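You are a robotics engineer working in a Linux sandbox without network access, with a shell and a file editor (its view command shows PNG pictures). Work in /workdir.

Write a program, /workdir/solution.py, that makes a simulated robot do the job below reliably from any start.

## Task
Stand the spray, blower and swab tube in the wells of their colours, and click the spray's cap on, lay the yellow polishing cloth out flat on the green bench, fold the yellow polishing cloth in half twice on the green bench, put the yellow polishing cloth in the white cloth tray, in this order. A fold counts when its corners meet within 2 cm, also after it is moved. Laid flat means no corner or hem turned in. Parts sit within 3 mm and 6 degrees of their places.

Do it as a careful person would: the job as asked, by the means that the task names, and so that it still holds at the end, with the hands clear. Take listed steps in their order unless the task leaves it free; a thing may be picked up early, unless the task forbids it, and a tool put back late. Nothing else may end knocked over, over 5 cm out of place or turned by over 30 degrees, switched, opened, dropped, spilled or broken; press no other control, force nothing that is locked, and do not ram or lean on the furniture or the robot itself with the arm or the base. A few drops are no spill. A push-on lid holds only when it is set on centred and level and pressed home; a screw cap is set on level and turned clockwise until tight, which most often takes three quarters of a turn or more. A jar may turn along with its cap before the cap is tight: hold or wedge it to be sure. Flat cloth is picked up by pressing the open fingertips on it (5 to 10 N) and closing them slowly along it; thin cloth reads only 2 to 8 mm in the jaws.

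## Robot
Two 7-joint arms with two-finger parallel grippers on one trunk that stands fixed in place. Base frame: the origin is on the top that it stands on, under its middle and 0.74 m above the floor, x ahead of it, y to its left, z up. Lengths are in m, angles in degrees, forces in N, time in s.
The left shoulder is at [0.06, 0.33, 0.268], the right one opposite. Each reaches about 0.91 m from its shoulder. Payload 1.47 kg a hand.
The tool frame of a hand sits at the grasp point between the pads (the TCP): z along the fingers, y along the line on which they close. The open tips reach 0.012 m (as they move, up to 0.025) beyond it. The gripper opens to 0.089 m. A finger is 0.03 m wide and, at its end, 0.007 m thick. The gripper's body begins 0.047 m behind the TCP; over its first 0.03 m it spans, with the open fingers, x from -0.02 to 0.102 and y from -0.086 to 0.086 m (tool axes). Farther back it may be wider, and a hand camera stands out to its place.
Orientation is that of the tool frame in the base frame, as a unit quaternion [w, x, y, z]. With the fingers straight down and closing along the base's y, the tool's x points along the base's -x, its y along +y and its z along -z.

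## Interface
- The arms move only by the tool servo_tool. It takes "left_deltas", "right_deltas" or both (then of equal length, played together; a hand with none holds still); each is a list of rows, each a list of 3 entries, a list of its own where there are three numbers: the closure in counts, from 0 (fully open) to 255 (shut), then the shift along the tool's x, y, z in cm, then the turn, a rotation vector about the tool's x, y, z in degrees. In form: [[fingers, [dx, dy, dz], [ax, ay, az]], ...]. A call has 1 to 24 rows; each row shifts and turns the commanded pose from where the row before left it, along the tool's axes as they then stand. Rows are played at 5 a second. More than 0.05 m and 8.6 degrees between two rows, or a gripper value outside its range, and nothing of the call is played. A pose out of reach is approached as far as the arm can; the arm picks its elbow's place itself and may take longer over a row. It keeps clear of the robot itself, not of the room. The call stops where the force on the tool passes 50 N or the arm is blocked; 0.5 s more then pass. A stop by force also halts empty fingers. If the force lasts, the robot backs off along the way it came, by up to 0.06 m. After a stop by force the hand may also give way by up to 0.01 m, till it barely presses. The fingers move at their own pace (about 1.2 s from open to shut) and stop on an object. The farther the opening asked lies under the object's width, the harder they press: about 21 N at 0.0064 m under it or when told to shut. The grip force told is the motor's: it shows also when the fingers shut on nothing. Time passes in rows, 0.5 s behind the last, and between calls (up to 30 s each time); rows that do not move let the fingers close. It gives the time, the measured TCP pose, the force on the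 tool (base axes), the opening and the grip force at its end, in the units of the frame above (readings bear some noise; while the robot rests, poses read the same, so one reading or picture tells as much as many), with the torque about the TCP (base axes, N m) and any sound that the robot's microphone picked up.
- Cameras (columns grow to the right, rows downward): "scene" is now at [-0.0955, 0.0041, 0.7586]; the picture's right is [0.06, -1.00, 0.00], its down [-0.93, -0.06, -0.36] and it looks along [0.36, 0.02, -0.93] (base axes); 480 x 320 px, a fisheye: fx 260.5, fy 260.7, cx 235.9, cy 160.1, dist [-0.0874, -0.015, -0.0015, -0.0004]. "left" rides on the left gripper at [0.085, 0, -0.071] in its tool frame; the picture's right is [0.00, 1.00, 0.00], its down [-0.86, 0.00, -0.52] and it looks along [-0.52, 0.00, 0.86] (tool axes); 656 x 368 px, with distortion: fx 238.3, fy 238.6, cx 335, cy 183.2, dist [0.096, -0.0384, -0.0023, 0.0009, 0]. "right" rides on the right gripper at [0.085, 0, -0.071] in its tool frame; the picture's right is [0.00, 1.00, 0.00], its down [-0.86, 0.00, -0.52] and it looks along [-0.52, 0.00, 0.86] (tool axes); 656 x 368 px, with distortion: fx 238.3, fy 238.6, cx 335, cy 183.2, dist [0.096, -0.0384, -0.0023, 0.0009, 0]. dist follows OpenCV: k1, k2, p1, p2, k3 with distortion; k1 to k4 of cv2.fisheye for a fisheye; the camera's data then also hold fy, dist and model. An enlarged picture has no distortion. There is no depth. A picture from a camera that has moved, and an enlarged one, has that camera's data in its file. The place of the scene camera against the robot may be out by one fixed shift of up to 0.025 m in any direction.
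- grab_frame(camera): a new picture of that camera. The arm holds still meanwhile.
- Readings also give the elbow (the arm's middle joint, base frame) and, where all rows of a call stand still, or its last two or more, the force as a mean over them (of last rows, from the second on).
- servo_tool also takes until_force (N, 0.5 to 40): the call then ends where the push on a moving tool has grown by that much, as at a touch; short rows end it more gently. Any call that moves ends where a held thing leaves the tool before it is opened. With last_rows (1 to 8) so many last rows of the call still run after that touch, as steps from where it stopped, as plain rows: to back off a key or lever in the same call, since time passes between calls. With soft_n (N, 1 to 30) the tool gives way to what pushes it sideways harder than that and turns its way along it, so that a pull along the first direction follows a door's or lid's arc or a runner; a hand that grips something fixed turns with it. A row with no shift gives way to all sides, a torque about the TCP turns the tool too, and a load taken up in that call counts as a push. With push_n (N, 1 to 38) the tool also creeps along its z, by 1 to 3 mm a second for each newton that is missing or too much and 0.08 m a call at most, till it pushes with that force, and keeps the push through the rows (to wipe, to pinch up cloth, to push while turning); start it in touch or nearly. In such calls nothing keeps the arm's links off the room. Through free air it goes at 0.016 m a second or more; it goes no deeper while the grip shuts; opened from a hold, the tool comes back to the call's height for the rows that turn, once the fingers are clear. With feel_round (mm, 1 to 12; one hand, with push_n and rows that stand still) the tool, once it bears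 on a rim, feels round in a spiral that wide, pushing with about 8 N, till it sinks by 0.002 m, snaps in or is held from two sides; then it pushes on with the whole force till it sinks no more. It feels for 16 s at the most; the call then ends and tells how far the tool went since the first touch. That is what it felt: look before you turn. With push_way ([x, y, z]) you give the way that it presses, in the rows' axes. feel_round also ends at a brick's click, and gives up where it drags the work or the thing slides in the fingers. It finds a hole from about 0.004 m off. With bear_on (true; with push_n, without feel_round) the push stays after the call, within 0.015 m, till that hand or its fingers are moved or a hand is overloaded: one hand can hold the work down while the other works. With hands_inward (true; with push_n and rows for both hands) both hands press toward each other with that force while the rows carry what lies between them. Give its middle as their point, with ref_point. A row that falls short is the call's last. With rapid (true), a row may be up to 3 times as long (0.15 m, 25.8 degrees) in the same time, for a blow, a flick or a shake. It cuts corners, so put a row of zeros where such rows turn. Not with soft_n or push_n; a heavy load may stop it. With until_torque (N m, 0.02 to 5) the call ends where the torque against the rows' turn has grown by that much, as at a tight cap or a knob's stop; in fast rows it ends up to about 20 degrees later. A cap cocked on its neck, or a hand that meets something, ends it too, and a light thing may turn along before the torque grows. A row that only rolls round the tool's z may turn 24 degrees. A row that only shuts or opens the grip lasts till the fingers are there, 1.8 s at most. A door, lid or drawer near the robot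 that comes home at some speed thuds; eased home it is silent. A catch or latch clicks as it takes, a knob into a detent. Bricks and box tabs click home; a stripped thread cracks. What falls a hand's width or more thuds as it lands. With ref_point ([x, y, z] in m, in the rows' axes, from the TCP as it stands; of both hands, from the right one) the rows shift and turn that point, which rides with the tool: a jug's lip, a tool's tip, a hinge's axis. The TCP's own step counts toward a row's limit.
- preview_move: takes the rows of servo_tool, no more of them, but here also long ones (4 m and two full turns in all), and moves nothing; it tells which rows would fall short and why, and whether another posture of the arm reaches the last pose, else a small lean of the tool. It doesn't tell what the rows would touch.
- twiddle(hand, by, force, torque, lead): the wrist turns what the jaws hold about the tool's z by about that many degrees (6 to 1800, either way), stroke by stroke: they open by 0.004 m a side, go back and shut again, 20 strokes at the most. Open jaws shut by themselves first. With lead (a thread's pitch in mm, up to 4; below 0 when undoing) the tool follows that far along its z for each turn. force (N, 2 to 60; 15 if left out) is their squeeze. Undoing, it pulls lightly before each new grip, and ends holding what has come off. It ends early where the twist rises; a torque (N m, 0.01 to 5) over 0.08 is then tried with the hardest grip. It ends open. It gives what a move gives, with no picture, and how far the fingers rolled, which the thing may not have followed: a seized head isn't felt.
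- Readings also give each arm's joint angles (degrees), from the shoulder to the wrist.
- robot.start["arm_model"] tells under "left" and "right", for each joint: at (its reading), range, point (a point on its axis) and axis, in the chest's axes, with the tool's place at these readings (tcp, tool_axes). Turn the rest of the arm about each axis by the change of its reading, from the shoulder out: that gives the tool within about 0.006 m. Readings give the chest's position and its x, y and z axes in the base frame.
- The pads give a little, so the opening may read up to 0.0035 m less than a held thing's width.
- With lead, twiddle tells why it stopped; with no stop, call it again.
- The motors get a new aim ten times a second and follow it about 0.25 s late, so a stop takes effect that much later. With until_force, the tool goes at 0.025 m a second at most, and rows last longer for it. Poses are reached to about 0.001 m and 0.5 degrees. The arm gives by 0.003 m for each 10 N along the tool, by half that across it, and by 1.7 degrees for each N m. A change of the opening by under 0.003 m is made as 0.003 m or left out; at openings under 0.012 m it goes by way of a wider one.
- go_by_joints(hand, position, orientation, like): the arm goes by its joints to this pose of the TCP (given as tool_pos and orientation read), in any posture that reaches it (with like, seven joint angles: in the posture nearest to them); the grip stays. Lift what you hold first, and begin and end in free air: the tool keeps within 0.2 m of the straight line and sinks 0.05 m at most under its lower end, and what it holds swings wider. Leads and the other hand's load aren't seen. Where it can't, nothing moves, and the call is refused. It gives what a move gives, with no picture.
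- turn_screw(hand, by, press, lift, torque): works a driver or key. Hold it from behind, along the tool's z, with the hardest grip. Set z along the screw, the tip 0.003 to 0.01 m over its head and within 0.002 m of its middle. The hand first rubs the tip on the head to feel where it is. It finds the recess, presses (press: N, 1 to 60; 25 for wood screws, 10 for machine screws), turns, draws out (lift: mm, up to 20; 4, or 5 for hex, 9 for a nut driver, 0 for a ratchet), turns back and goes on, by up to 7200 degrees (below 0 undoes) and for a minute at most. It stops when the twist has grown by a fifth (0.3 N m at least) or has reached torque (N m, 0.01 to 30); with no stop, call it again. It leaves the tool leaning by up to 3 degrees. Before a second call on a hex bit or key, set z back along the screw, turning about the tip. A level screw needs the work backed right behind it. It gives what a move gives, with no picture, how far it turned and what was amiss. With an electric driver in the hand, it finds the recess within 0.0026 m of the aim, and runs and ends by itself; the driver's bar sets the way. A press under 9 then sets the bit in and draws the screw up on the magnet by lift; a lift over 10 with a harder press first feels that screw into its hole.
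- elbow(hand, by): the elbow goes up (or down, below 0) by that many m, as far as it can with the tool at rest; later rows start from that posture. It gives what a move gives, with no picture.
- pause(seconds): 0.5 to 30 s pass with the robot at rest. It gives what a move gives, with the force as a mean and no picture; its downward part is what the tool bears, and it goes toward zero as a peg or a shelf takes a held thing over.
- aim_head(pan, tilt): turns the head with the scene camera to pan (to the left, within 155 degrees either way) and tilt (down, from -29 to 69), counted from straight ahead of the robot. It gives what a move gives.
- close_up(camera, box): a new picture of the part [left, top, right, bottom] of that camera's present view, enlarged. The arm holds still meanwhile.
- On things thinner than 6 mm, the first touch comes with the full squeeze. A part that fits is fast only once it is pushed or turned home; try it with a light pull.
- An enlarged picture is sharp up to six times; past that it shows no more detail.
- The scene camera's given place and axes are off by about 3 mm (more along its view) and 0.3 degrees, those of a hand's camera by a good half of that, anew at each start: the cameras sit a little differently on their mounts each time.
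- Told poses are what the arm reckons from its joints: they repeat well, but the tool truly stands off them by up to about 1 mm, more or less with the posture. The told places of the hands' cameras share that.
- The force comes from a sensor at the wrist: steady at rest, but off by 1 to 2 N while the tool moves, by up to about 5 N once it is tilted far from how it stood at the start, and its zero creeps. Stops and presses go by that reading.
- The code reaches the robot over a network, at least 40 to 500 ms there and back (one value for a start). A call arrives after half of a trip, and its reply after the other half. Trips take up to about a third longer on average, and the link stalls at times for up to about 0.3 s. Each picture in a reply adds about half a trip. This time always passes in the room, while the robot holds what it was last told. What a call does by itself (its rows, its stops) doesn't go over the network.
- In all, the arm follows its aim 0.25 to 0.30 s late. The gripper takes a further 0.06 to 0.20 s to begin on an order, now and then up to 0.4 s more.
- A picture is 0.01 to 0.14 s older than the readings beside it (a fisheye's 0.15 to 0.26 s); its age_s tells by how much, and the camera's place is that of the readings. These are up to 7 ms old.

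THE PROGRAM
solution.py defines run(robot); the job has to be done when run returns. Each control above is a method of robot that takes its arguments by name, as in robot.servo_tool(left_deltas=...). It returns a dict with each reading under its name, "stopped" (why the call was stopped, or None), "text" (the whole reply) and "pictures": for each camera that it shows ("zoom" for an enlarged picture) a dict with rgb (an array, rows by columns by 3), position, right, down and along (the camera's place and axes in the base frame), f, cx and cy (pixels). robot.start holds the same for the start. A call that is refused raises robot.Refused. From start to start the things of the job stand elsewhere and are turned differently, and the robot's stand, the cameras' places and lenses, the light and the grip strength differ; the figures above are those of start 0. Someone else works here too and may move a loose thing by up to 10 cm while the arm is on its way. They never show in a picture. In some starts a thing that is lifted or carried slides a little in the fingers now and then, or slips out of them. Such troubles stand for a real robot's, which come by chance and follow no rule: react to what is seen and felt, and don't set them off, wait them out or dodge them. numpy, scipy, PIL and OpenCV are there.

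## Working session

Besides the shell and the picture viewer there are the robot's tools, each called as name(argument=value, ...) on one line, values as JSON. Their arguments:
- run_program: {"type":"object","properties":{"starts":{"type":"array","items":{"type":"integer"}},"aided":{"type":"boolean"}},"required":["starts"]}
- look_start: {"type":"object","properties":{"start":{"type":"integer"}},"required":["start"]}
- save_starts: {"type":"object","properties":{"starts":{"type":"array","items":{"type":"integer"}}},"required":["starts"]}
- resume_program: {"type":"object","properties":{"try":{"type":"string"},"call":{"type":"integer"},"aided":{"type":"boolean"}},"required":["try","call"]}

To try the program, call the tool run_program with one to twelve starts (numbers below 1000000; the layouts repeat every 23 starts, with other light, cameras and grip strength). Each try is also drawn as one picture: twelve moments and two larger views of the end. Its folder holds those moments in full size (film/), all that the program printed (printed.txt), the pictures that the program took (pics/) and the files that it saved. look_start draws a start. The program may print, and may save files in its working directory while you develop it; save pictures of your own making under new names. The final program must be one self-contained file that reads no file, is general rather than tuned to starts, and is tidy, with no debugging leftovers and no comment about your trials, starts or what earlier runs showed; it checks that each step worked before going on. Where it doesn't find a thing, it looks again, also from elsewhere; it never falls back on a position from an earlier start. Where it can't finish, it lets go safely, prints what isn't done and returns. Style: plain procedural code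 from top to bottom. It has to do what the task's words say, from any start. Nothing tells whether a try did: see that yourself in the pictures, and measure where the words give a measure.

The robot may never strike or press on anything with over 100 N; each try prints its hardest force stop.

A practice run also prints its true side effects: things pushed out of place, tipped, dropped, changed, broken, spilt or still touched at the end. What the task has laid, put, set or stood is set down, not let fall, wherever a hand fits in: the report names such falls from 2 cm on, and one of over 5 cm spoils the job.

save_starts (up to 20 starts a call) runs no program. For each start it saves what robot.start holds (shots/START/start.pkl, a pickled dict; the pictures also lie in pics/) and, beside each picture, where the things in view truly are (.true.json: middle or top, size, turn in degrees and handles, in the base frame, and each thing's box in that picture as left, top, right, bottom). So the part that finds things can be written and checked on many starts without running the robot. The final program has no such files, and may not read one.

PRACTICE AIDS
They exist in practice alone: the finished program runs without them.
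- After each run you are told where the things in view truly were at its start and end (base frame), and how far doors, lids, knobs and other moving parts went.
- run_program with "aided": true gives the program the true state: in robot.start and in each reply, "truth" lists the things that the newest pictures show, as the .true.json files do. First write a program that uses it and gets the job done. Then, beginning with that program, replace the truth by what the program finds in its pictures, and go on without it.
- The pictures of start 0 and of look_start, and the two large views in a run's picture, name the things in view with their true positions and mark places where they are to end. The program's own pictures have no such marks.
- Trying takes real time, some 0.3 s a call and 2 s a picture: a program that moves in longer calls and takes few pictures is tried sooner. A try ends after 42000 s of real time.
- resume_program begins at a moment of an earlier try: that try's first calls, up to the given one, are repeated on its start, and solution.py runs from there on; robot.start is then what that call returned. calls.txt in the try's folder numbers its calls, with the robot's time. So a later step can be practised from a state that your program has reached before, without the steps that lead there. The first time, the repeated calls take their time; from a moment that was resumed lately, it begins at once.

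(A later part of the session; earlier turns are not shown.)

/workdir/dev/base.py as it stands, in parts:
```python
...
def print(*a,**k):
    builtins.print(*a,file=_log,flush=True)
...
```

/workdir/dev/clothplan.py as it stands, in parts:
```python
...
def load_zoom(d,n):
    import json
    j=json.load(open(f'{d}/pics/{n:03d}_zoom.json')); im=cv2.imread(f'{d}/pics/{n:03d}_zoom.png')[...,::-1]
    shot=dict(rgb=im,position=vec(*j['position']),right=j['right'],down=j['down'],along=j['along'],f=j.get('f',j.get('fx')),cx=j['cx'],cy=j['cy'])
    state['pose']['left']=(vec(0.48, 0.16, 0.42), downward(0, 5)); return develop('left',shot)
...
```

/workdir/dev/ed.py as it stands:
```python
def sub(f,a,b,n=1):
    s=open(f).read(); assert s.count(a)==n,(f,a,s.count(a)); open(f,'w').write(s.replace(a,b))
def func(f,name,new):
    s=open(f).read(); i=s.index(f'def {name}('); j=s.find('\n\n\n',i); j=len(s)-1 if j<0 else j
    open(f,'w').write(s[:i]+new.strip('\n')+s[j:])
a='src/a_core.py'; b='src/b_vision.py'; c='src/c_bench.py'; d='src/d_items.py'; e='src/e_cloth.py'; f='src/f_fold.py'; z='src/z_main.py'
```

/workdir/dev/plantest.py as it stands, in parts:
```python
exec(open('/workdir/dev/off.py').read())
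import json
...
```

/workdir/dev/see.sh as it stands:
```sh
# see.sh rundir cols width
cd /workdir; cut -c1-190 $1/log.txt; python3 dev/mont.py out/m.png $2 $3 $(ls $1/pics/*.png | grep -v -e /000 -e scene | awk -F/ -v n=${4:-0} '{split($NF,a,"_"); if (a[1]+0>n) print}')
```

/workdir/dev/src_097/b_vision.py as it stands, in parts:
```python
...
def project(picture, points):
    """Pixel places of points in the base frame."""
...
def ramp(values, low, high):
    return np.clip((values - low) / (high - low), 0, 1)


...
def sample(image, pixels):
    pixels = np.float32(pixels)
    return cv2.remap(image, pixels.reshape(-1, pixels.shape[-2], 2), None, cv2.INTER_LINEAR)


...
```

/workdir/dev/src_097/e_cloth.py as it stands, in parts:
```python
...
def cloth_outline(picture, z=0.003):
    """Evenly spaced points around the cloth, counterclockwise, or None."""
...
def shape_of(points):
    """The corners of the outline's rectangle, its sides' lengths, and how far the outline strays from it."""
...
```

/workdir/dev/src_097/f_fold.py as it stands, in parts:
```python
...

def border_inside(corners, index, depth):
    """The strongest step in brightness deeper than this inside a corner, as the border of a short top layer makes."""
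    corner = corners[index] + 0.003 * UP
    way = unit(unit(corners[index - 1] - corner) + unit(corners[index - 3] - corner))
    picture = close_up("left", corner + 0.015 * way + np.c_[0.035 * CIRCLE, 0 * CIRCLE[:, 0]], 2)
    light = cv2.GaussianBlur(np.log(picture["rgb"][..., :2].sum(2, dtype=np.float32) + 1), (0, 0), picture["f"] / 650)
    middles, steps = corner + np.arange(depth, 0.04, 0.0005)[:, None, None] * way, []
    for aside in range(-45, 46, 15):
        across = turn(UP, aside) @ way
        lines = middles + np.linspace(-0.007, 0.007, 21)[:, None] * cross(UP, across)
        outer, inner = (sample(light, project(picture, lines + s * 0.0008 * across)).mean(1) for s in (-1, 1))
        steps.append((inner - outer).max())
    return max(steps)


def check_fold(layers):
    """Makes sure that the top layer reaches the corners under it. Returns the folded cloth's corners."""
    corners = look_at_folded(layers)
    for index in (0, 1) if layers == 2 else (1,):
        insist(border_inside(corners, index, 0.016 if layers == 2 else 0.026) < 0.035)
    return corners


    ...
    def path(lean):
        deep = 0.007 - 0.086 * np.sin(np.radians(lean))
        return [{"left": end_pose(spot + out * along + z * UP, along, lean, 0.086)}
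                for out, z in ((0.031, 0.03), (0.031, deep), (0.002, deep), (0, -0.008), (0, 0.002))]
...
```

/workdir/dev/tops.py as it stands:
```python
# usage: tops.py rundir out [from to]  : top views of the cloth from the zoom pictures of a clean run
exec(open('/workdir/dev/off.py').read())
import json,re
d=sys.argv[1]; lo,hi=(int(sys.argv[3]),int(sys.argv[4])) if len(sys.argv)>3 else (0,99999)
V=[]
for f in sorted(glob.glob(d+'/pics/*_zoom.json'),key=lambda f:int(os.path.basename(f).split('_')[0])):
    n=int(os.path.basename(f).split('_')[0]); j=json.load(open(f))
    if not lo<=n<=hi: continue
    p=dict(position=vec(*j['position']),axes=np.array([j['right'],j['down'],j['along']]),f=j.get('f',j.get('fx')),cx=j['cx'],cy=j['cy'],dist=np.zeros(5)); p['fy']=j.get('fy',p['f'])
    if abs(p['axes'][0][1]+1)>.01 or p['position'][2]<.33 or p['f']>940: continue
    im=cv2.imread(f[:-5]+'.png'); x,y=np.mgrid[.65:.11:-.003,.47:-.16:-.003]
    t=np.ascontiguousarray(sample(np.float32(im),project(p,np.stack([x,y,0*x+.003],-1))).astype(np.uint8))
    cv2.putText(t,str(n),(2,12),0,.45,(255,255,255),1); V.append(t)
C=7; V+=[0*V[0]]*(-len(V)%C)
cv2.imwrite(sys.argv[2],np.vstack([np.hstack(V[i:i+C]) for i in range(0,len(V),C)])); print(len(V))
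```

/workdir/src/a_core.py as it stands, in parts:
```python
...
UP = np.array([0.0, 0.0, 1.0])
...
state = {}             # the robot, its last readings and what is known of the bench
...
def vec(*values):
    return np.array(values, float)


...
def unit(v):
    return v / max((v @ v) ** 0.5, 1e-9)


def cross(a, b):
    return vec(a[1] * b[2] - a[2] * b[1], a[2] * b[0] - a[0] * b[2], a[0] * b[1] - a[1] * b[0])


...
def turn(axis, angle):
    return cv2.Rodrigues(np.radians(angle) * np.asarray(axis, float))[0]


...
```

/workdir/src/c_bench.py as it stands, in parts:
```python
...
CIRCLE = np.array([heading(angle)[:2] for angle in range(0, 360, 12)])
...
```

View /workdir/m.png

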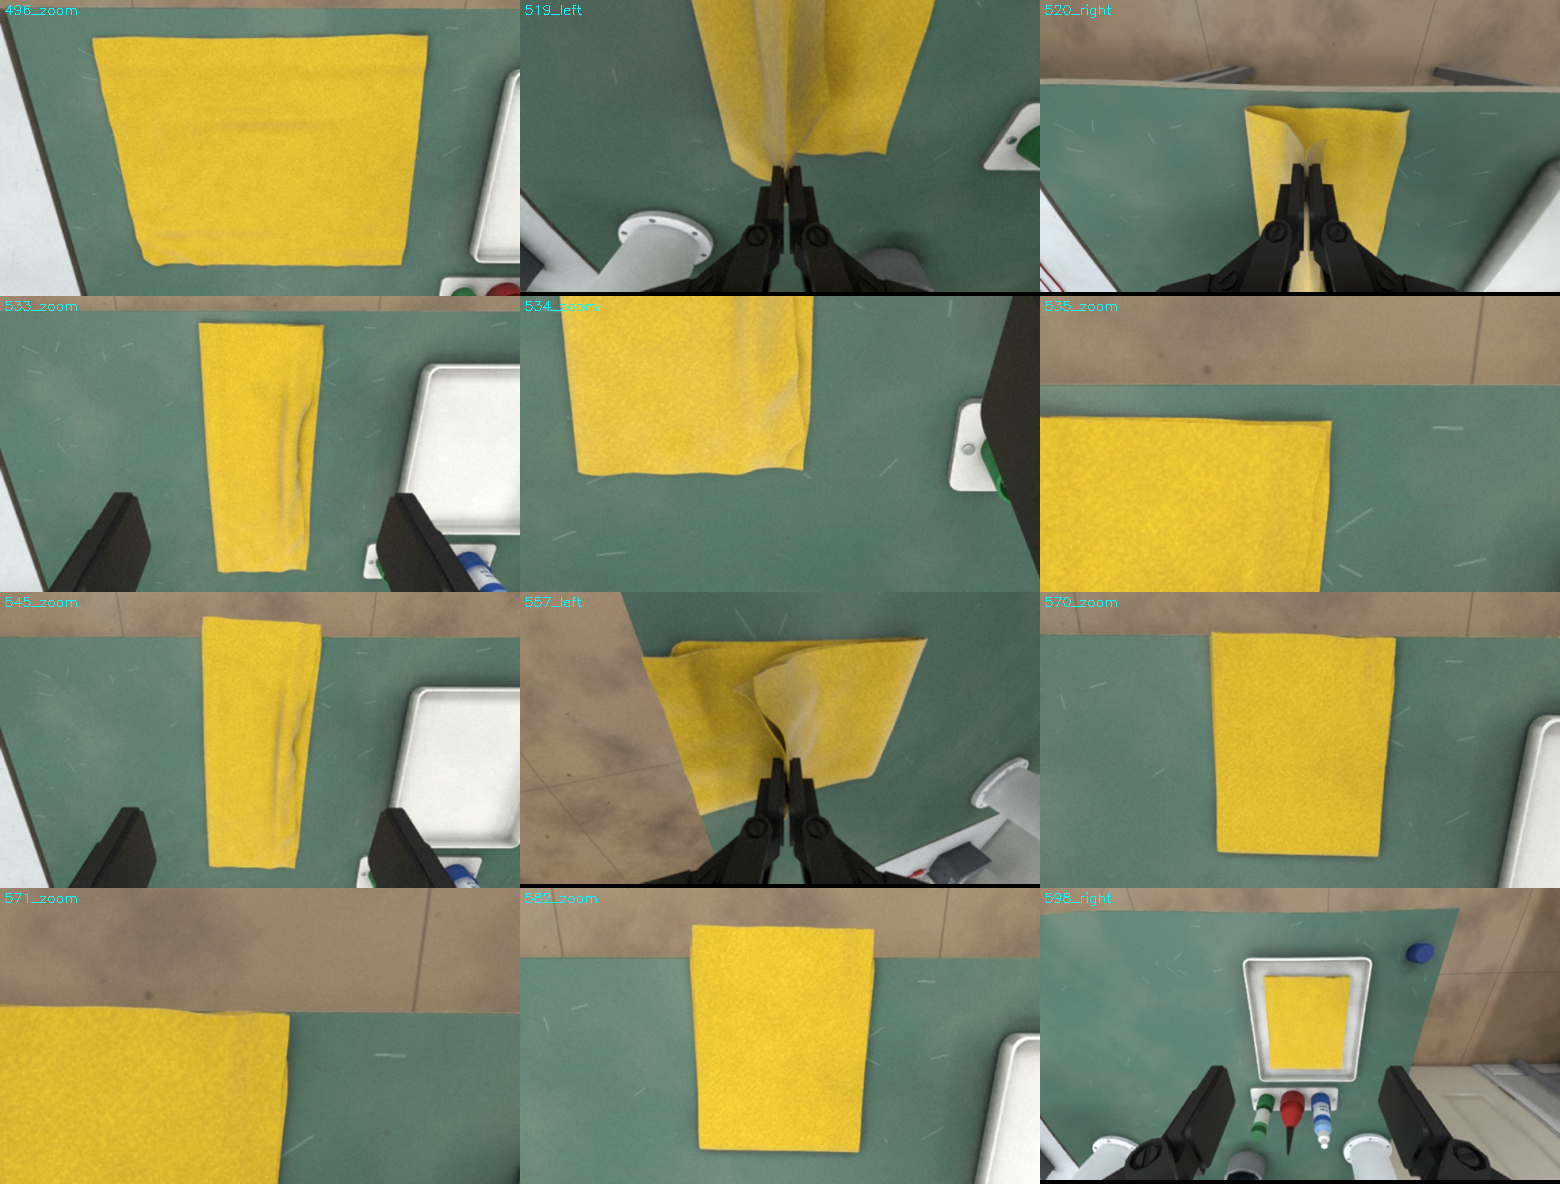

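```bash
cd /workdir && cat dev/off.py && cat src/b_vision.py
```

```text
# offline helpers: load the sources and saved pictures
import sys,glob,pickle,time,os; sys.path.insert(0,'/workdir/dev')
import vis
from vis import plane,hcat,vcat
for _f in sorted(glob.glob('/workdir/src/[a-y]_*.py')): exec(compile(open(_f).read(),_f,'exec'))
np.set_printoptions(precision=4,suppress=True,linewidth=200)
state.update(pose={},bench_colour={},mount={},opening={h:OPEN for h in HANDS})
def dev_pic(h,shot):
    state['pose'][h]=shot['pose']; return develop(h,shot)
def overlay(p,parts,col=(0,255,255),im=None):
    im=np.ascontiguousarray(p['rgb'][...,::-1]) if im is None else im
    for c,pts in parts: cv2.polylines(im,[np.int32(cv2.convexHull(np.float32(project(p,pts)))*16)],True,col,1,cv2.LINE_AA,4)
    return im
def fresh(o):
    state.update(mount={},bench_colour={},things={},racked=[]); state.pop('wells',None)
    for h,k0,k in (('right','r1','rf'),('left','cloth','lf')):
        dev_pic(h,o[k0]); p=dev_pic(h,o[k]); pose=pose_of(h)
        s,v=fit(p,lambda v: fingertips(shifted(pose,-pose[1]@v)),np.zeros(3),[0.002]*3); state['mount'][h]['shift']+=v
NAMES={'spray':'cleaner spray','blower':'dust blower','swab tube':'swab tube','cap':'spray cap'}
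def crop(im,p,pts,size=330):
    uv=project(p,pts); c=(uv.min(0)+uv.max(0))/2; h=np.ptp(uv,axis=0).max()/2+8
    M=np.array([[size/2/h,0,size/2-c[0]*size/2/h],[0,size/2/h,size/2-c[1]*size/2/h]])
    out=cv2.warpAffine(im,M,(size,size),flags=cv2.INTER_CUBIC); return out,M
def pic(p,parts):
    out,M=crop(np.ascontiguousarray(p['rgb'][...,::-1]),p,np.vstack([x[1] for x in parts]))
    for c,pts in parts:
        uv=project(p,pts)@M[:,:2].T+M[:,2]; cv2.polylines(out,[np.int32(cv2.convexHull(np.float32(uv))*16)],True,(0,255,255),1,cv2.LINE_AA,4)
    return out


# ---------------------------------------------------------------- seeing

def project(picture, points):
    """Pixel places of points in the base frame."""
    seen = (np.asarray(points) - picture["position"]) @ picture["axes"].T
    depth = np.maximum(seen[..., 2], 1e-3)
    x, y = seen[..., 0] / depth, seen[..., 1] / depth
    k1, k2, p1, p2, k3 = picture["dist"]
    r2 = np.minimum(x * x + y * y, 3)
    scale = 1 + r2 * (k1 + r2 * (k2 + r2 * k3))
    x, y = x * scale + 2 * p1 * x * y + p2 * (r2 + 2 * x * x), y * scale + 2 * p2 * x * y + p1 * (r2 + 2 * y * y)
    return np.stack([picture["cx"] + picture["f"] * x, picture["cy"] + picture["fy"] * y], -1)


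def point_under(picture, pixel, z):
    """The point at height z that a pixel shows."""
    lens = vec([picture["f"], 0, picture["cx"]], [0, picture["fy"], picture["cy"]], [0, 0, 1])
    ray = np.append(cv2.undistortPoints(vec([pixel]), lens, vec(*picture["dist"])).ravel(), 1) @ picture["axes"]
    return picture["position"] + ray * (z - picture["position"][2]) / min(ray[2], -1e-3)


def ramp(values, low, high):
    return np.clip((values - low) / (high - low), 0, 1)


def develop(hand, shot):
    """Adds the corrected camera place and a map of each colour, judged against the bench's green.

    The camera's place is steadier than the tool's readings, so the hand's pose is taken from it."""
    picture = {"fy": shot["f"], "dist": np.zeros(5), **shot, "blurred": {},
               "axes": np.array([shot["right"], shot["down"], shot["along"]])}
    position, axes = pose_of(hand)
    mount = state["mount"].setdefault(hand, dict(
        picture, position=(shot["position"] - position) @ axes, axes=picture["axes"] @ axes, shift=np.zeros(3)))
    axes = Rotation.from_matrix(picture["axes"].T @ mount["axes"]).as_matrix()
    state["pose"][hand] = shot["position"] - axes @ mount["position"], axes
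    picture["position"] = shot["position"] + axes @ mount["shift"]
    picture["smooth"] = cv2.GaussianBlur(np.float32(shot["rgb"]), (0, 0), 0.8)
    r, g, b = cv2.split(picture["smooth"] + 4)
    warm, cold = np.log(r / g), np.log(b / g)
    greenish = (warm > -0.7) & (warm < -0.12) & (cold > -0.35) & (cold < 0.1) & (cold > warm)
    if greenish.mean() > 0.12 or hand not in state["bench_colour"]:
        state["bench_colour"][hand] = [np.median(channel[greenish]) for channel in (warm, cold, g)]
    bench_warm, bench_cold, bench_light = state["bench_colour"][hand]
    warm, cold, light = warm - bench_warm, cold - bench_cold, g / bench_light
    blue = cold - 0.5 * warm
    picture["light"] = light
    picture["colour"] = {
        "red": ramp(warm + np.minimum(cold, 0), 0.4, 0.9),
        "green": ramp(np.minimum(-warm, -cold), 0.04, 0.24),
        "blue": ramp(blue, 0.08, 0.28),
        "navy": ramp(blue, 0.2, 0.5),
        "pale": ramp(blue, 0.15, 0.28) * ramp(-blue, -0.55, -0.42) * ramp(light, 0.7, 0.9),
        "yellow": ramp(np.minimum(-cold, 2 * warm), 0.15, 0.75),
        "white": ramp(warm, 0.04, 0.16) * ramp(-np.abs(blue), -0.3, -0.2) * ramp(light, 0.8, 1.1),
        "bench": ramp(-np.maximum(np.abs(warm), 2 * np.abs(cold)), -0.22, -0.14) * ramp(light, 0.3, 0.5),
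        "dark": ramp(-light, -0.85, -0.4)}
    return picture


def photograph(hand):
    return develop(hand, command("grab_frame", camera=hand)["pictures"][hand])


def close_up(hand, points, margin=12):
    """An enlarged picture of these points, taken by a hand's camera."""
    position, axes = pose_of(hand)
    mount = state["mount"][hand]
    pixels = project(dict(mount, position=position + axes @ mount["position"], axes=mount["axes"] @ axes.T),
                     np.reshape(points, (-1, 3)))
    size = vec(*mount["rgb"].shape[1::-1])
    half = size / 2 * np.clip(((np.ptp(pixels, axis=0) + 2 * margin) / size).max(), 0.25, 1)
    middle = np.clip((pixels.min(0) + pixels.max(0)) / 2, half, size - half)
    box = [int(edge) for edge in (*(middle - half), *(middle + half))]
    return develop(hand, command("close_up", camera=hand, box=box)["pictures"]["zoom"])


def sample(image, pixels):
    pixels = np.float32(pixels)
    return cv2.remap(image, pixels.reshape(-1, pixels.shape[-2], 2), None, cv2.INTER_LINEAR)


def in_view(picture, points):
    pixels = project(picture, points)
    return np.all((pixels > 2) & (pixels < vec(*picture["rgb"].shape[1::-1]) - 4), -1)


def bench_grid(cell):
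    """The points of a map of the bench's top; rows run along x, columns along y."""
    x, y = np.mgrid[WALL_X:0.8:cell, -0.7:0.7:cell]
    return np.stack([x, y, 0 * x], -1)


def outline(picture, points, count=96):
    """Spots along the outline of a convex body in a picture, their outward normals, and its length."""
    hull = cv2.convexHull(np.float32(project(picture, points)))[:, 0]
    edges = np.roll(hull, -1, 0) - hull
    ends = np.cumsum(norm(edges) + 1e-6)
    marks = (np.arange(count) + 0.5) / count * ends[-1]
    index = np.searchsorted(ends, marks)
    ways = edges[index] / (norm(edges[index])[:, None] + 1e-6)
    return hull[index] + edges[index] - ways * (ends[index] - marks)[:, None], ways[:, ::-1] * [1, -1], ends[-1]


def contrast(picture, parts, gap, crisp=False):
    """How much of the outlines of coloured parts (colour, points) lies on that colour's border: 0 to 1.

    With crisp, a spot counts most where it lies on the very middle of the picture's edge."""
    total = length = 0
    for colour, points in parts:
        if (colour, gap) not in picture["blurred"]:
            picture["blurred"][colour, gap] = cv2.GaussianBlur(picture["colour"][colour], (0, 0), gap / 2)
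        spots, outward, size = outline(picture, points)
        inside, outside = sample(picture["blurred"][colour, gap], [spots - gap * outward, spots + gap * outward])
        worth = inside - outside
        if crisp:
            a, b, c, d = sample(picture["smooth"], [spots + k * outward for k in (-3.5, -0.8, 0.8, 3.5)])
            worth = np.maximum(worth, 0) * norm(b - c) / (norm(a - d) + 12)
        total, length = total + worth.mean() * size, length + size
    return total / length


def fit(picture, model, guess, reach):
    """Adjusts the parameters of model(parameters), starting about reach around a guess.

    Returns the score and the parameters."""
    best, reach = np.array(guess, float), np.array(reach)
    pixels = reach[0] * picture["f"] / norm(model(best)[0][1].mean(0) - picture["position"])
    for gap, crisp in ((np.clip(round(pixels), 2, 16), False), (np.clip(round(pixels / 3), 2, 5), False), (3, True)):
        steps = reach * (0.7 if crisp else gap) / pixels
        best = best + steps * optimize.minimize(
            lambda v: -contrast(picture, model(best + v * steps), gap, crisp), np.zeros(len(best)),
            method="Nelder-Mead", options=dict(initial_simplex=np.eye(len(best) + 1, len(best), -1),
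                                               xatol=0.06, fatol=1, maxfev=150)).x
    return contrast(picture, model(best), 2), best


def best_of(fits):
    return max(fits, key=lambda found: found[0], default=(0, (np.zeros(3), UP)))


def blobs(picture, colour, least=12):
    """The middles of the largest patches of a colour."""
    patches = cv2.morphologyEx(np.uint8(picture["colour"][colour] > 0.5), cv2.MORPH_OPEN, np.ones((3, 3)))
    _, _, stats, middles = cv2.connectedComponentsWithStats(patches)
    areas = stats[1:, cv2.CC_STAT_AREA]
    return [middles[1 + k] for k in np.argsort(-areas)[:6] if areas[k] >= least]


def blank(picture, parts):
    """A copy of a picture without the colours of these parts."""
    colours = dict(picture["colour"])
    for colour, points in parts:
        cover = np.ones_like(colours[colour])
        cv2.fillConvexPoly(cover, cv2.convexHull(np.int32(np.clip(project(picture, points), -5000, 5000))), 0)
        for name in ("blue", "navy", "pale") if colour in ("blue", "navy") else (colour,):
            colours[name] = colours[name] * cv2.erode(cover, np.ones((5, 5)))
    return dict(picture, colour=colours, blurred={})


def fingertips(pose):
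    corners = [itertools.product((-0.0138, 0.0162), (s * 0.0444, s * 0.0514), (-0.007, 0.0103)) for s in (-1, 1)]
    return [("dark", pose[0] + vec(*box) @ pose[1].T) for box in corners]


def calibrate_camera(hand):
    """Finds how a hand's camera truly sits, from where it sees the open fingertips."""
    photograph(hand)
    picture = close_up(hand, [points for _, points in fingertips(pose_of(hand))])
    pose = pose_of(hand)
    score, shift = fit(picture, lambda v: fingertips(shifted(pose, -pose[1] @ v)), np.zeros(3), [0.002] * 3)
    if score > 0.25 and norm(shift) < 0.008:
        state["mount"][hand]["shift"] += shift
```

```bash
cd /workdir && cat > dev/strips.py <<'E'
exec(open('/workdir/dev/off.py').read())
import json
def load(f):
    j=json.load(open(f[:-4]+'.json'))
    p=dict(position=vec(*j['position']),axes=np.array([j['right'],j['down'],j['along']]),f=j.get('f',j.get('fx')),cx=j['cx'],cy=j['cy'],dist=np.array(j.get('dist',np.zeros(5)),float)); p['fy']=j.get('fy',p['f'])
    p['rgb']=cv2.imread(f)[...,::-1]; r,g,b=cv2.split(cv2.GaussianBlur(np.float32(p['rgb']),(0,0),.8)+4)
    p['colour']=dict(yellow=ramp(np.log(g/b),0.35,0.85)); return p
free_area=lambda:(0.13,0.65,0,0.46); state['tray']=(0,0,0)
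S=[]
for d in sorted(glob.glob('runs/09[147]_start*')):
    F={int(os.path.basename(f).split('_')[0]):f for f in glob.glob(d+'/pics/*.png')}
    for n in sorted(F):
        if n>100 and F[n].endswith('left.png') and all(F.get(n+k,'').endswith('zoom.png') for k in(1,2)):
            pts=cloth_outline(load(F[n+1]))
            if pts is None: continue
            c,s,_=shape_of(pts)
            if s.max()<.33 or s.min()>.2: continue
            c=np.roll(c,-np.argmin(c@[1,1,0]),0)*[1,1,0]
            for i in (0,1):
                if F.get(n+2+i,'').endswith('zoom.png'): S.append(dict(run=d[-3:],n=n,i=i,c=c,f=F[n+2+i]))
pickle.dump(S,open('dev/strips.pkl','wb'))
V=[]
for s in S:
    p=load(s['f']); c=s['c']; i=s['i']; u,v=unit(c[i-1]-c[i]),unit(c[i-3]-c[i])
    if i==0: u,v=v,u
    t=np.arange(-.008,.052,.0004); g=c[i]+.003*UP+t[:,None,None]*u+t[:,None]*v
    im=sample(np.float32(p['rgb'][...,:2].sum(2)),project(p,g)); im=np.uint8(np.clip((np.log(im+1)-np.log(np.median(im)))*600+170,0,255)); im=cv2.cvtColor(im,8)
    close_up=lambda *a:p
    cv2.circle(im,(20,20),50,(0,0,255),1)
    cv2.putText(im,f"{s['run']} {s['n']} {i} {border_inside(c,i,.016)*1000:.0f} {border_inside(c,i,.011)*1000:.0f}",(2,12),0,.42,(0,255,255),1); V.append(im)
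C=10; V+=[0*V[0]]*(-len(V)%C)
cv2.imwrite('m.png',np.vstack([np.hstack(V[i:i+C]) for i in range(0,len(V),C)])); print(len(S))
E
python3 dev/strips.py
```

```text
74
```

View /workdir/m.png

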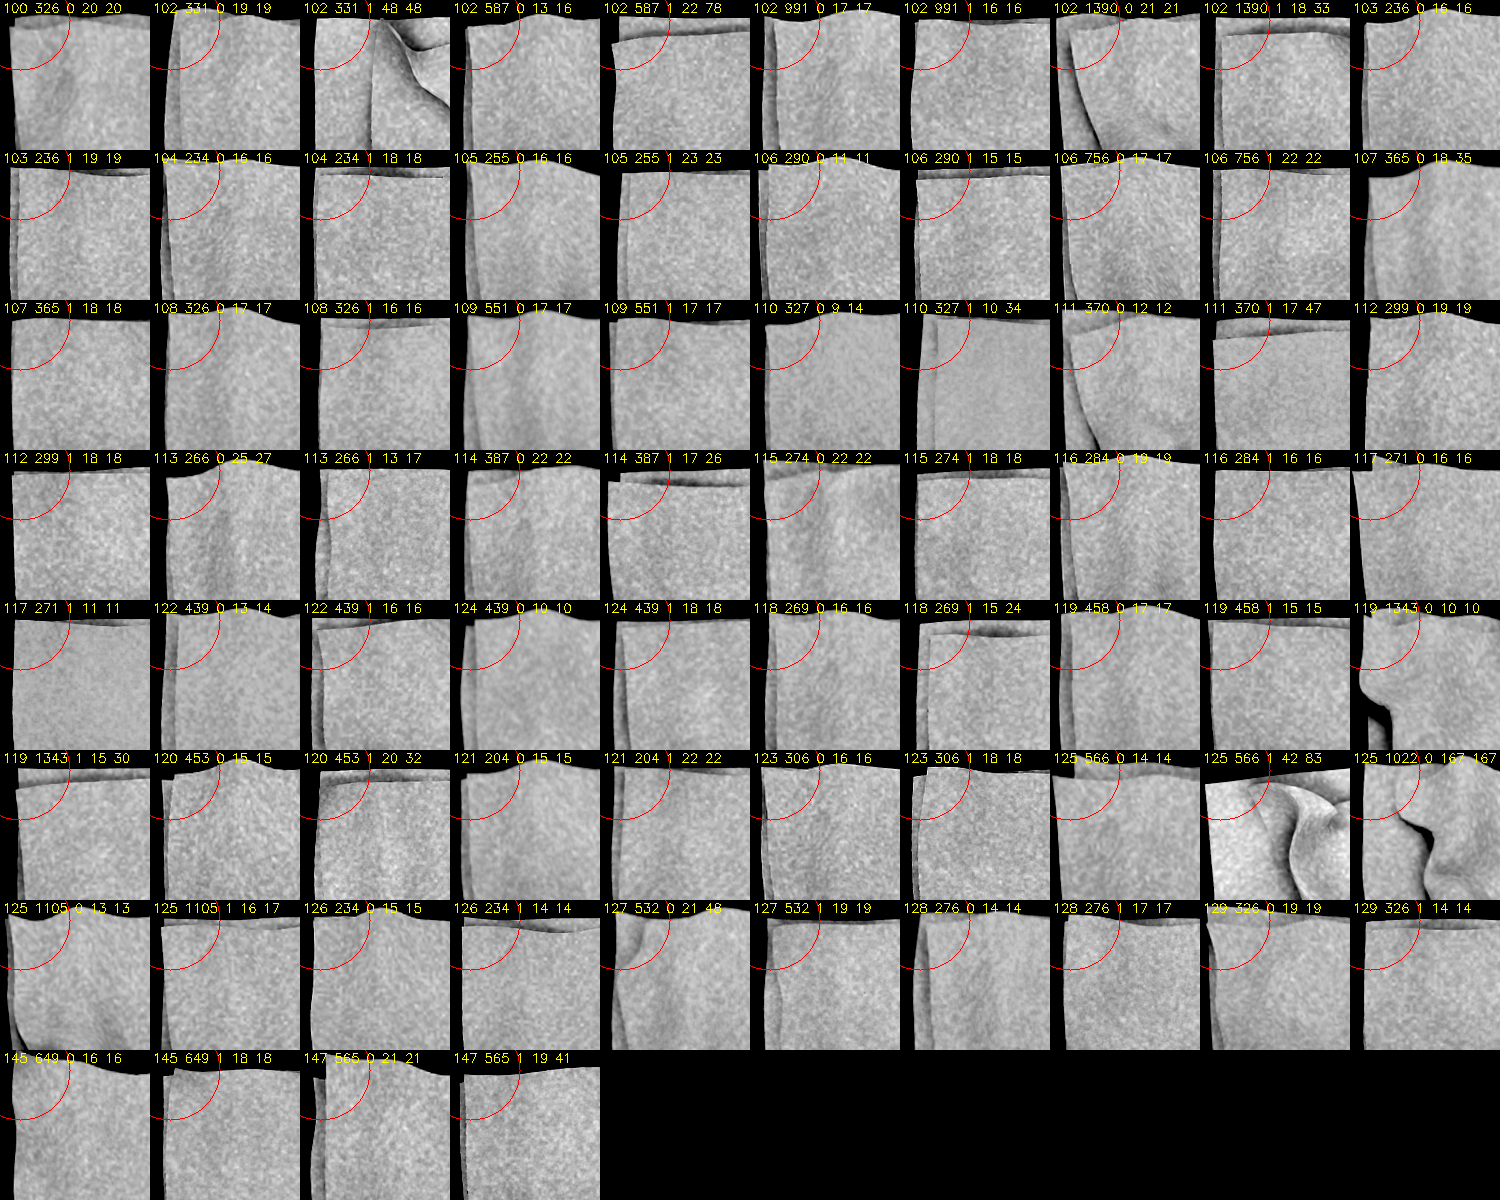

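```bash
cd /workdir && cat > dev/strips2.py <<'E'
src=open('dev/strips.py').read(); exec(src[:src.index('S=[]')])
S=pickle.load(open('dev/strips.pkl','rb'))
def prof(p,corners,index):
    corner = corners[index] + 0.003 * UP
    way = unit(unit(corners[index - 1] - corner) + unit(corners[index - 3] - corner))
    light = cv2.GaussianBlur(np.log(p["rgb"][..., :2].sum(2, dtype=np.float32) + 1), (0, 0), p["f"] / 650)
    D=np.arange(.007,.04,.0005); middles=corner+D[:,None,None]*way; out=[]
    for aside in range(-45,46,15):
        across = turn(UP, aside) @ way
        lines = middles + np.linspace(-0.007, 0.007, 21)[:, None] * cross(UP, across)
        outer, inner = (sample(light, project(p, lines + s * 0.0008 * across)).mean(1) for s in (-1, 1))
        out.append(inner-outer)
    return D,np.array(out)
P=[(s,*prof(load(s['f']),s['c'],s['i'])) for s in S]
for name,dep in dict(now=[16]*4,a=[10,11,14,16],b=[10,12,14,16],c=[9,10,13,16],d=[11,11,13,16],e=[11,12,14,16]).items():
    r=sorted([(max(R[k][D>=dep[abs(k-3)]/1000-1e-6].max() for k in range(7)),s['run'],s['n'],s['i']) for s,D,R in P],reverse=True)
    print(name,' '.join(f"{b}/{c}/{d}:{a*1000:.0f}" for a,b,c,d in r[:10]))
for s,D,R in P:
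    if s['run']=='127' and s['i']==0: print((D[:20]*1000).round(1)); print((R[:,:20]*1000).round().astype(int))
E
python3 dev/strips2.py
```

```text
now 125/1022/0:167 102/331/1:48 125/566/1:42 113/266/0:25 105/255/1:23 115/274/0:22 102/587/1:22 114/387/0:22 121/204/1:22 106/756/1:22
a 125/1022/0:167 125/566/1:102 102/331/1:48 107/365/0:42 147/565/1:41 127/532/0:36 102/587/1:32 120/453/1:32 102/1390/1:31 119/1343/1:30
b 125/1022/0:167 125/566/1:102 102/331/1:48 107/365/0:42 127/532/0:36 102/587/1:32 147/565/1:29 114/387/1:26 119/1343/1:25 113/266/0:25
c 125/1022/0:167 125/566/1:102 107/365/0:77 147/565/1:73 102/331/1:48 113/266/0:42 120/453/1:41 102/587/0:36 127/532/0:36 102/587/1:32
d 125/1022/0:167 125/566/1:83 102/331/1:48 147/565/1:41 127/532/0:36 107/365/0:35 102/587/1:32 120/453/1:32 102/1390/1:31 119/1343/1:30
e 125/1022/0:167 125/566/1:83 102/331/1:48 127/532/0:36 102/587/1:32 114/387/1:26 119/1343/1:25 113/266/0:25 120/453/1:25 118/269/1:24
[ 7.   7.5  8.   8.5  9.   9.5 10.  10.5 11.  11.5 12.  12.5 13.  13.5 14.  14.5 15.  15.5 16.  16.5]
[[ -6  -7  -7  -7  -5  -3  -1   1   2   3   3   4   4   4   3   3   4   5   6   7]
 [  6   2  -1  -3  -4  -4  -3  -4  -4  -3  -2   0   3   6   9  11  12  11  11  10]
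 [  7   4   1  -2  -5  -7  -8  -8  -6  -3   0   3   7  12  17  20  21  18  14   9]
 [ -4  -5  -6  -6  -4  -2   0   1   1   3   8  15  22  26  24  18  12   8   5   4]
 [-15 -17 -17 -15 -11  -5   4  15  26  34  36  32  24  16  12  10   9   5  -2  -8]
 [-21 -22 -22 -22 -19 -11   4  22  39  48  48  40  29  18  10   4   0  -4  -7  -9]
 [-28 -26 -23 -17 -11  -3   4  11  19  26  32  35  33  28  21  13   6   2   0  -1]]
```

```bash
cd /workdir && sed -e 's/if s.max()<.33 or s.min()>.2: continue/if s.max()>.25: continue/' -e "s/for i in (0,1):/for i in (1,):/" -e "s/n+2+i/n+2/g" -e "s/strips.pkl/packets.pkl/" -e "s/i,.016/i,.026/; s/i,.011/i,.018/" dev/strips.py > dev/packets.py && python3 dev/packets.py && cat >> dev/strips2.py <<'E'
def show(P,deps):
  for dep in deps:
    r=sorted([(max(R[k][D>=dep[abs(k-3)]/1000-1e-6].max() for k in range(7)),s['run'],s['n'],s['i']) for s,D,R in P],reverse=True)
    print(dep,' '.join(f"{b}/{c}/{d}:{a*1000:.0f}" for a,b,c,d in r[:10]))
show(P,([12,12,12,16],[12.5,12.5,12.5,16]))
P=[(s,*prof(load(s['f']),s['c'],s['i'])) for s in pickle.load(open('dev/packets.pkl','rb'))]
show(P,([26]*4,[22,22,22,26],[19.5,19.5,19.5,26],[16,16,16,20],[12,12,12,16]))
E
python3 dev/strips2.py | tail -7
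```

```text
35
[12, 12, 12, 16] 125/1022/0:167 125/566/1:49 102/331/1:48 127/532/0:48 102/587/1:34 114/387/1:26 119/1343/1:25 113/266/0:25 107/365/0:24 118/269/1:24
[12.5, 12.5, 12.5, 16] 125/1022/0:167 102/331/1:48 125/566/1:42 127/532/0:40 102/587/1:32 114/387/1:26 113/266/0:25 111/370/1:23 105/255/1:23 115/274/0:22
[26, 26, 26, 26] 125/612/1:127 114/425/1:26 106/793/1:24 115/323/1:22 103/275/1:21 106/366/1:19 122/476/1:19 127/569/1:18 121/244/1:18 128/315/1:18
[22, 22, 22, 26] 125/612/1:127 114/425/1:26 106/793/1:24 115/323/1:22 103/275/1:21 106/366/1:19 122/476/1:19 127/569/1:18 121/244/1:18 128/315/1:18
[19.5, 19.5, 19.5, 26] 125/612/1:127 114/425/1:26 106/793/1:24 115/323/1:22 103/275/1:21 106/366/1:19 122/476/1:19 127/569/1:18 121/244/1:18 128/315/1:18
[16, 16, 16, 20] 125/612/1:127 114/425/1:26 106/793/1:24 115/323/1:22 103/275/1:21 106/366/1:19 120/490/1:19 122/476/1:19 127/569/1:18 121/244/1:18
[12, 12, 12, 16] 125/612/1:127 106/366/1:35 114/425/1:26 106/793/1:24 115/323/1:22 103/275/1:21 120/490/1:20 122/476/1:19 127/569/1:18 121/244/1:18
```

View /workdir/m.png

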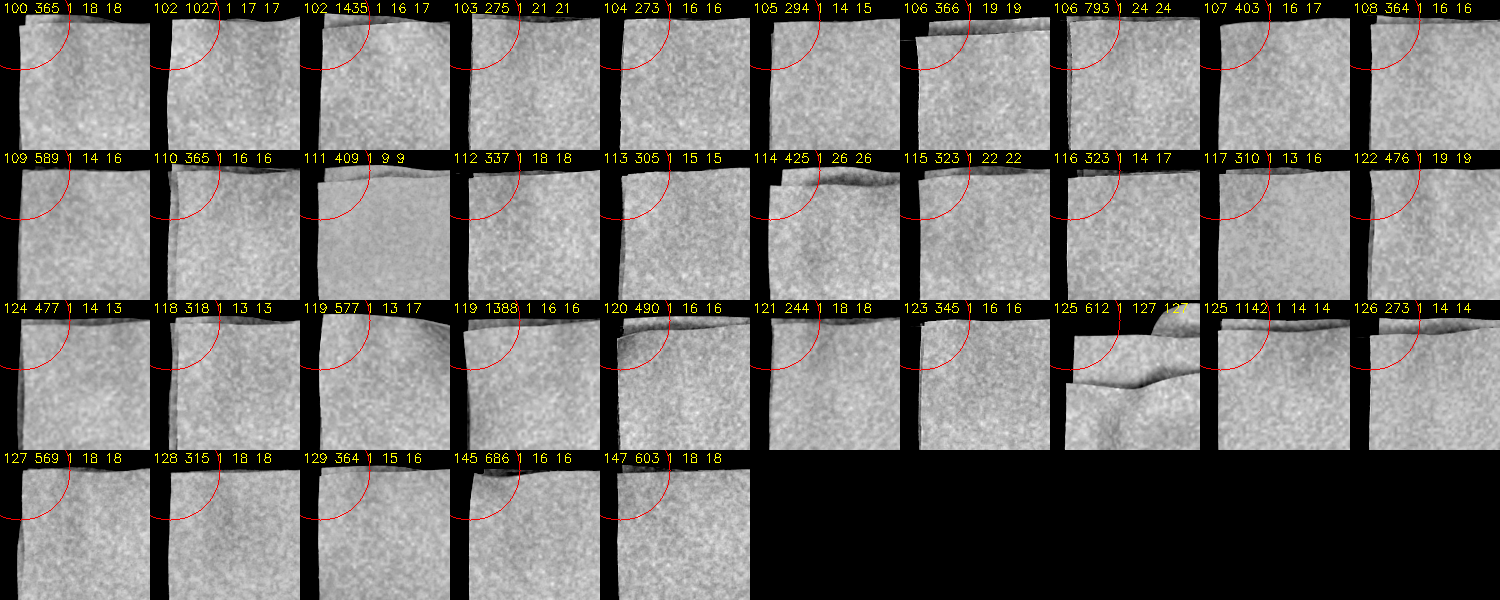

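```bash
cd /workdir && python3 - <<'E'
exec(open('dev/ed.py').read())
func(f,'border_inside','''def border_inside(corners, index, depth):
    """The strongest step in brightness deeper than this inside a corner, as the border of a short top layer makes.

    A border that cuts across the corner, as that of a dog-ear does, counts at a lesser depth."""
    corner = corners[index] + 0.003 * UP
    way = unit(unit(corners[index - 1] - corner) + unit(corners[index - 3] - corner))
    picture = close_up("left", corner + 0.015 * way + np.c_[0.035 * CIRCLE, 0 * CIRCLE[:, 0]], 2)
    light = cv2.GaussianBlur(np.log(picture["rgb"][..., :2].sum(2, dtype=np.float32) + 1), (0, 0), picture["f"] / 650)
    steps = []
    for aside in range(-45, 46, 15):
        across, least = turn(UP, aside) @ way, depth if abs(aside) == 45 else 0.75 * depth
        middles = corner + np.arange(least, 0.04, 0.0005)[:, None, None] * way
        lines = middles + np.linspace(-0.007, 0.007, 21)[:, None] * cross(UP, across)
        outer, inner = (sample(light, project(picture, lines + s * 0.0008 * across)).mean(1) for s in (-1, 1))
        steps.append((inner - outer).max())
    return max(steps)
''')
sub(f,'0.016 if layers == 2 else 0.026','0.016 if layers == 2 else 0.022')
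E
python3 dev/tops.py runs/097_start119 m.png
```

```text
63
```

View /workdir/m.png

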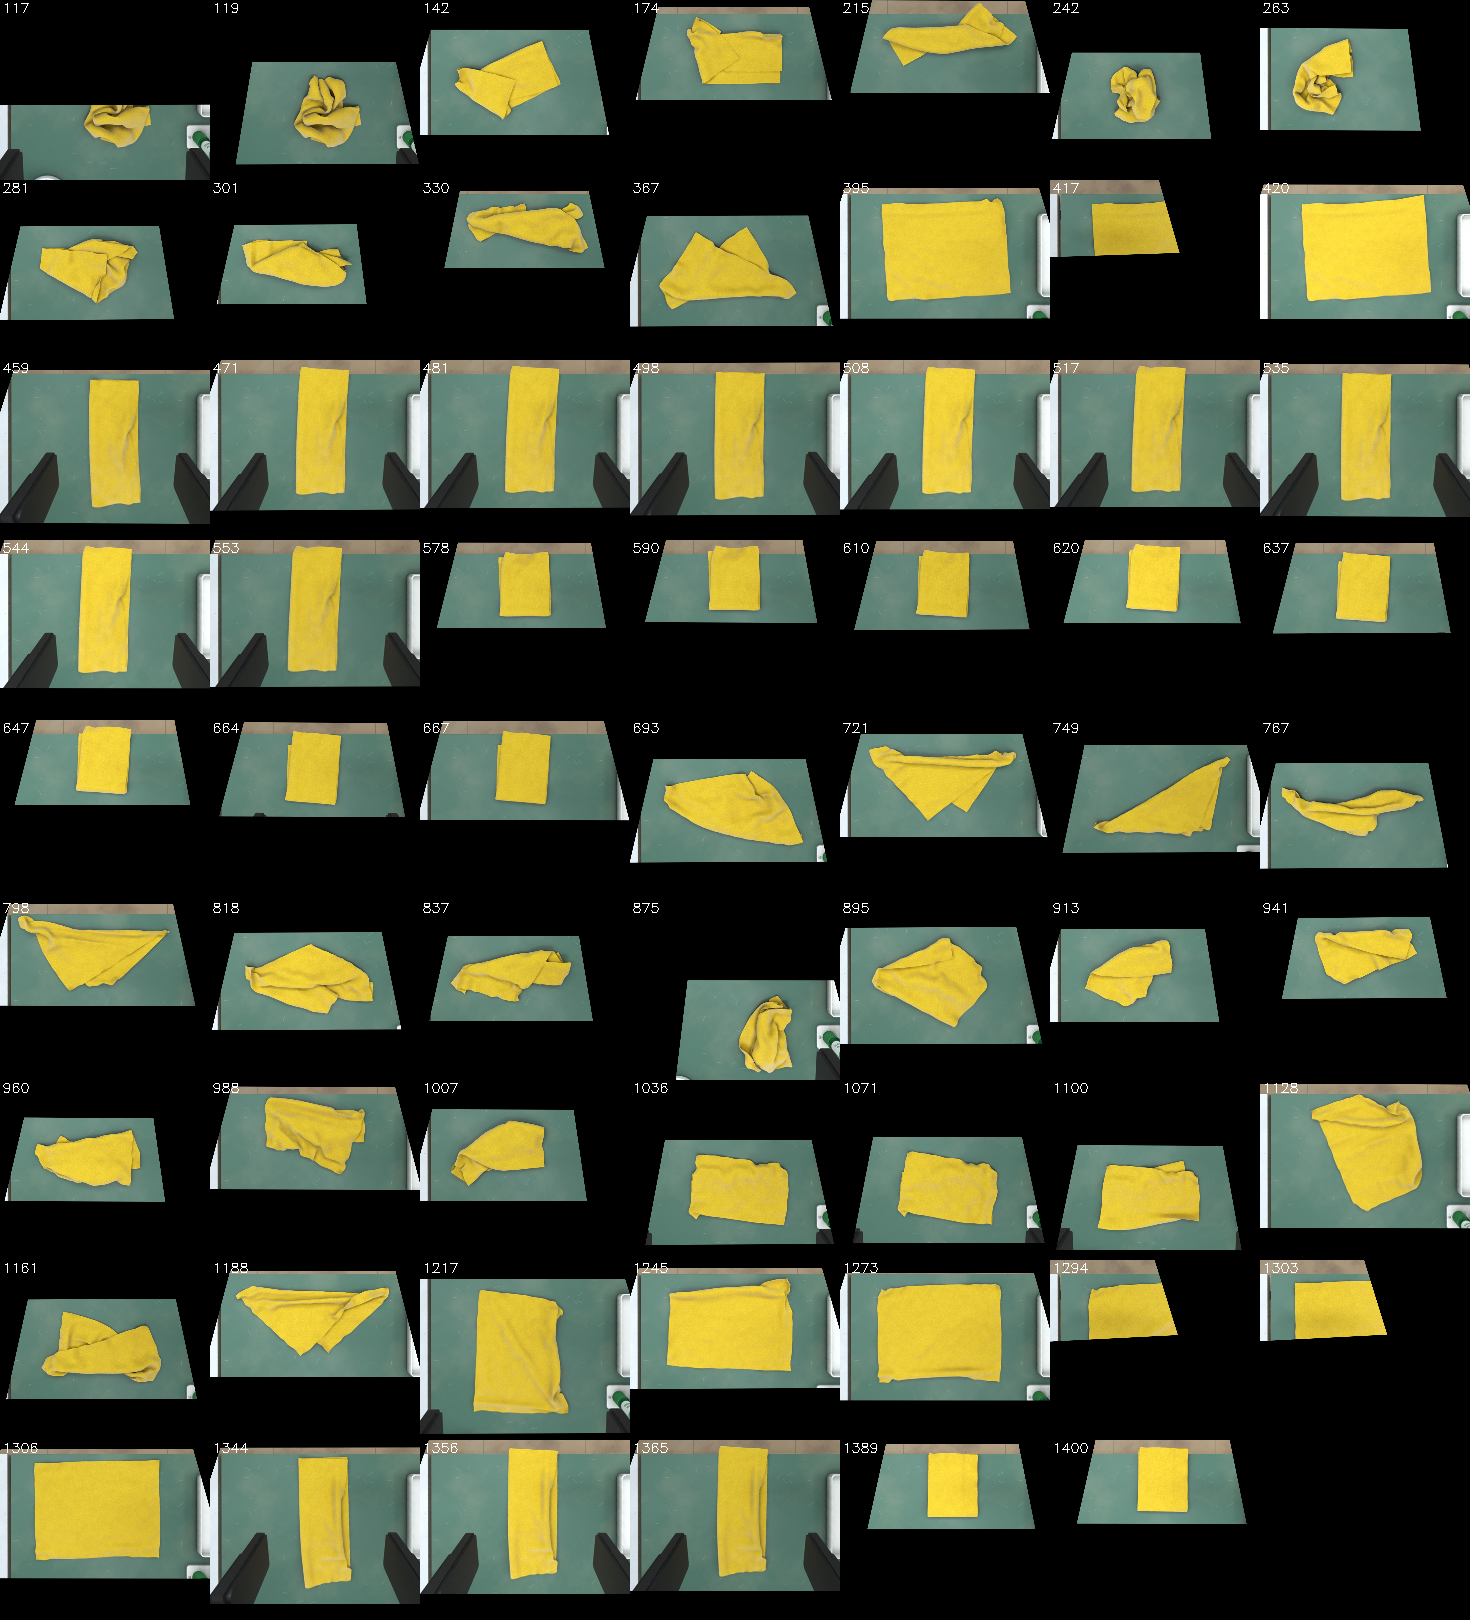

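```bash
cd /workdir && cat src/*.py > solution.py && python3 -m py_compile solution.py && awk 'length>120' solution.py | wc -l && python3 - <<'E'
import ast,re
s=open('solution.py').read(); t=ast.parse(s)
names=[n.name for n in t.body if isinstance(n,(ast.FunctionDef,ast.ClassDef))]+[x.id for n in t.body if isinstance(n,ast.Assign) for tt in n.targets for x in ast.walk(tt) if isinstance(x,ast.Name)]
print('unused',[n for n in names if len(re.findall(r'\b'+n+r'\b',s))<2]); print('dups',{n for n in names if names.count(n)>1})
import builtins
used={x.id for x in ast.walk(t) if isinstance(x,ast.Name) and isinstance(x.ctx,ast.Load)}
st={x.id for x in ast.walk(t) if isinstance(x,ast.Name) and isinstance(x.ctx,ast.Store)}|{x.arg for x in ast.walk(t) if isinstance(x,ast.arg)}|{x.name for x in ast.walk(t) if isinstance(x,(ast.FunctionDef,ast.ClassDef,ast.ExceptHandler))}
print('undefined',used-st-set(dir(builtins)))
E
cp solution.py dev/solution_109.py; rm -rf dev/src_109; cp -r src dev/src_109
```

```text
0
unused []
dups set()
undefined {'ndimage', 'cv2', 'itertools', 'np', 'optimize', 'Rotation'}
```

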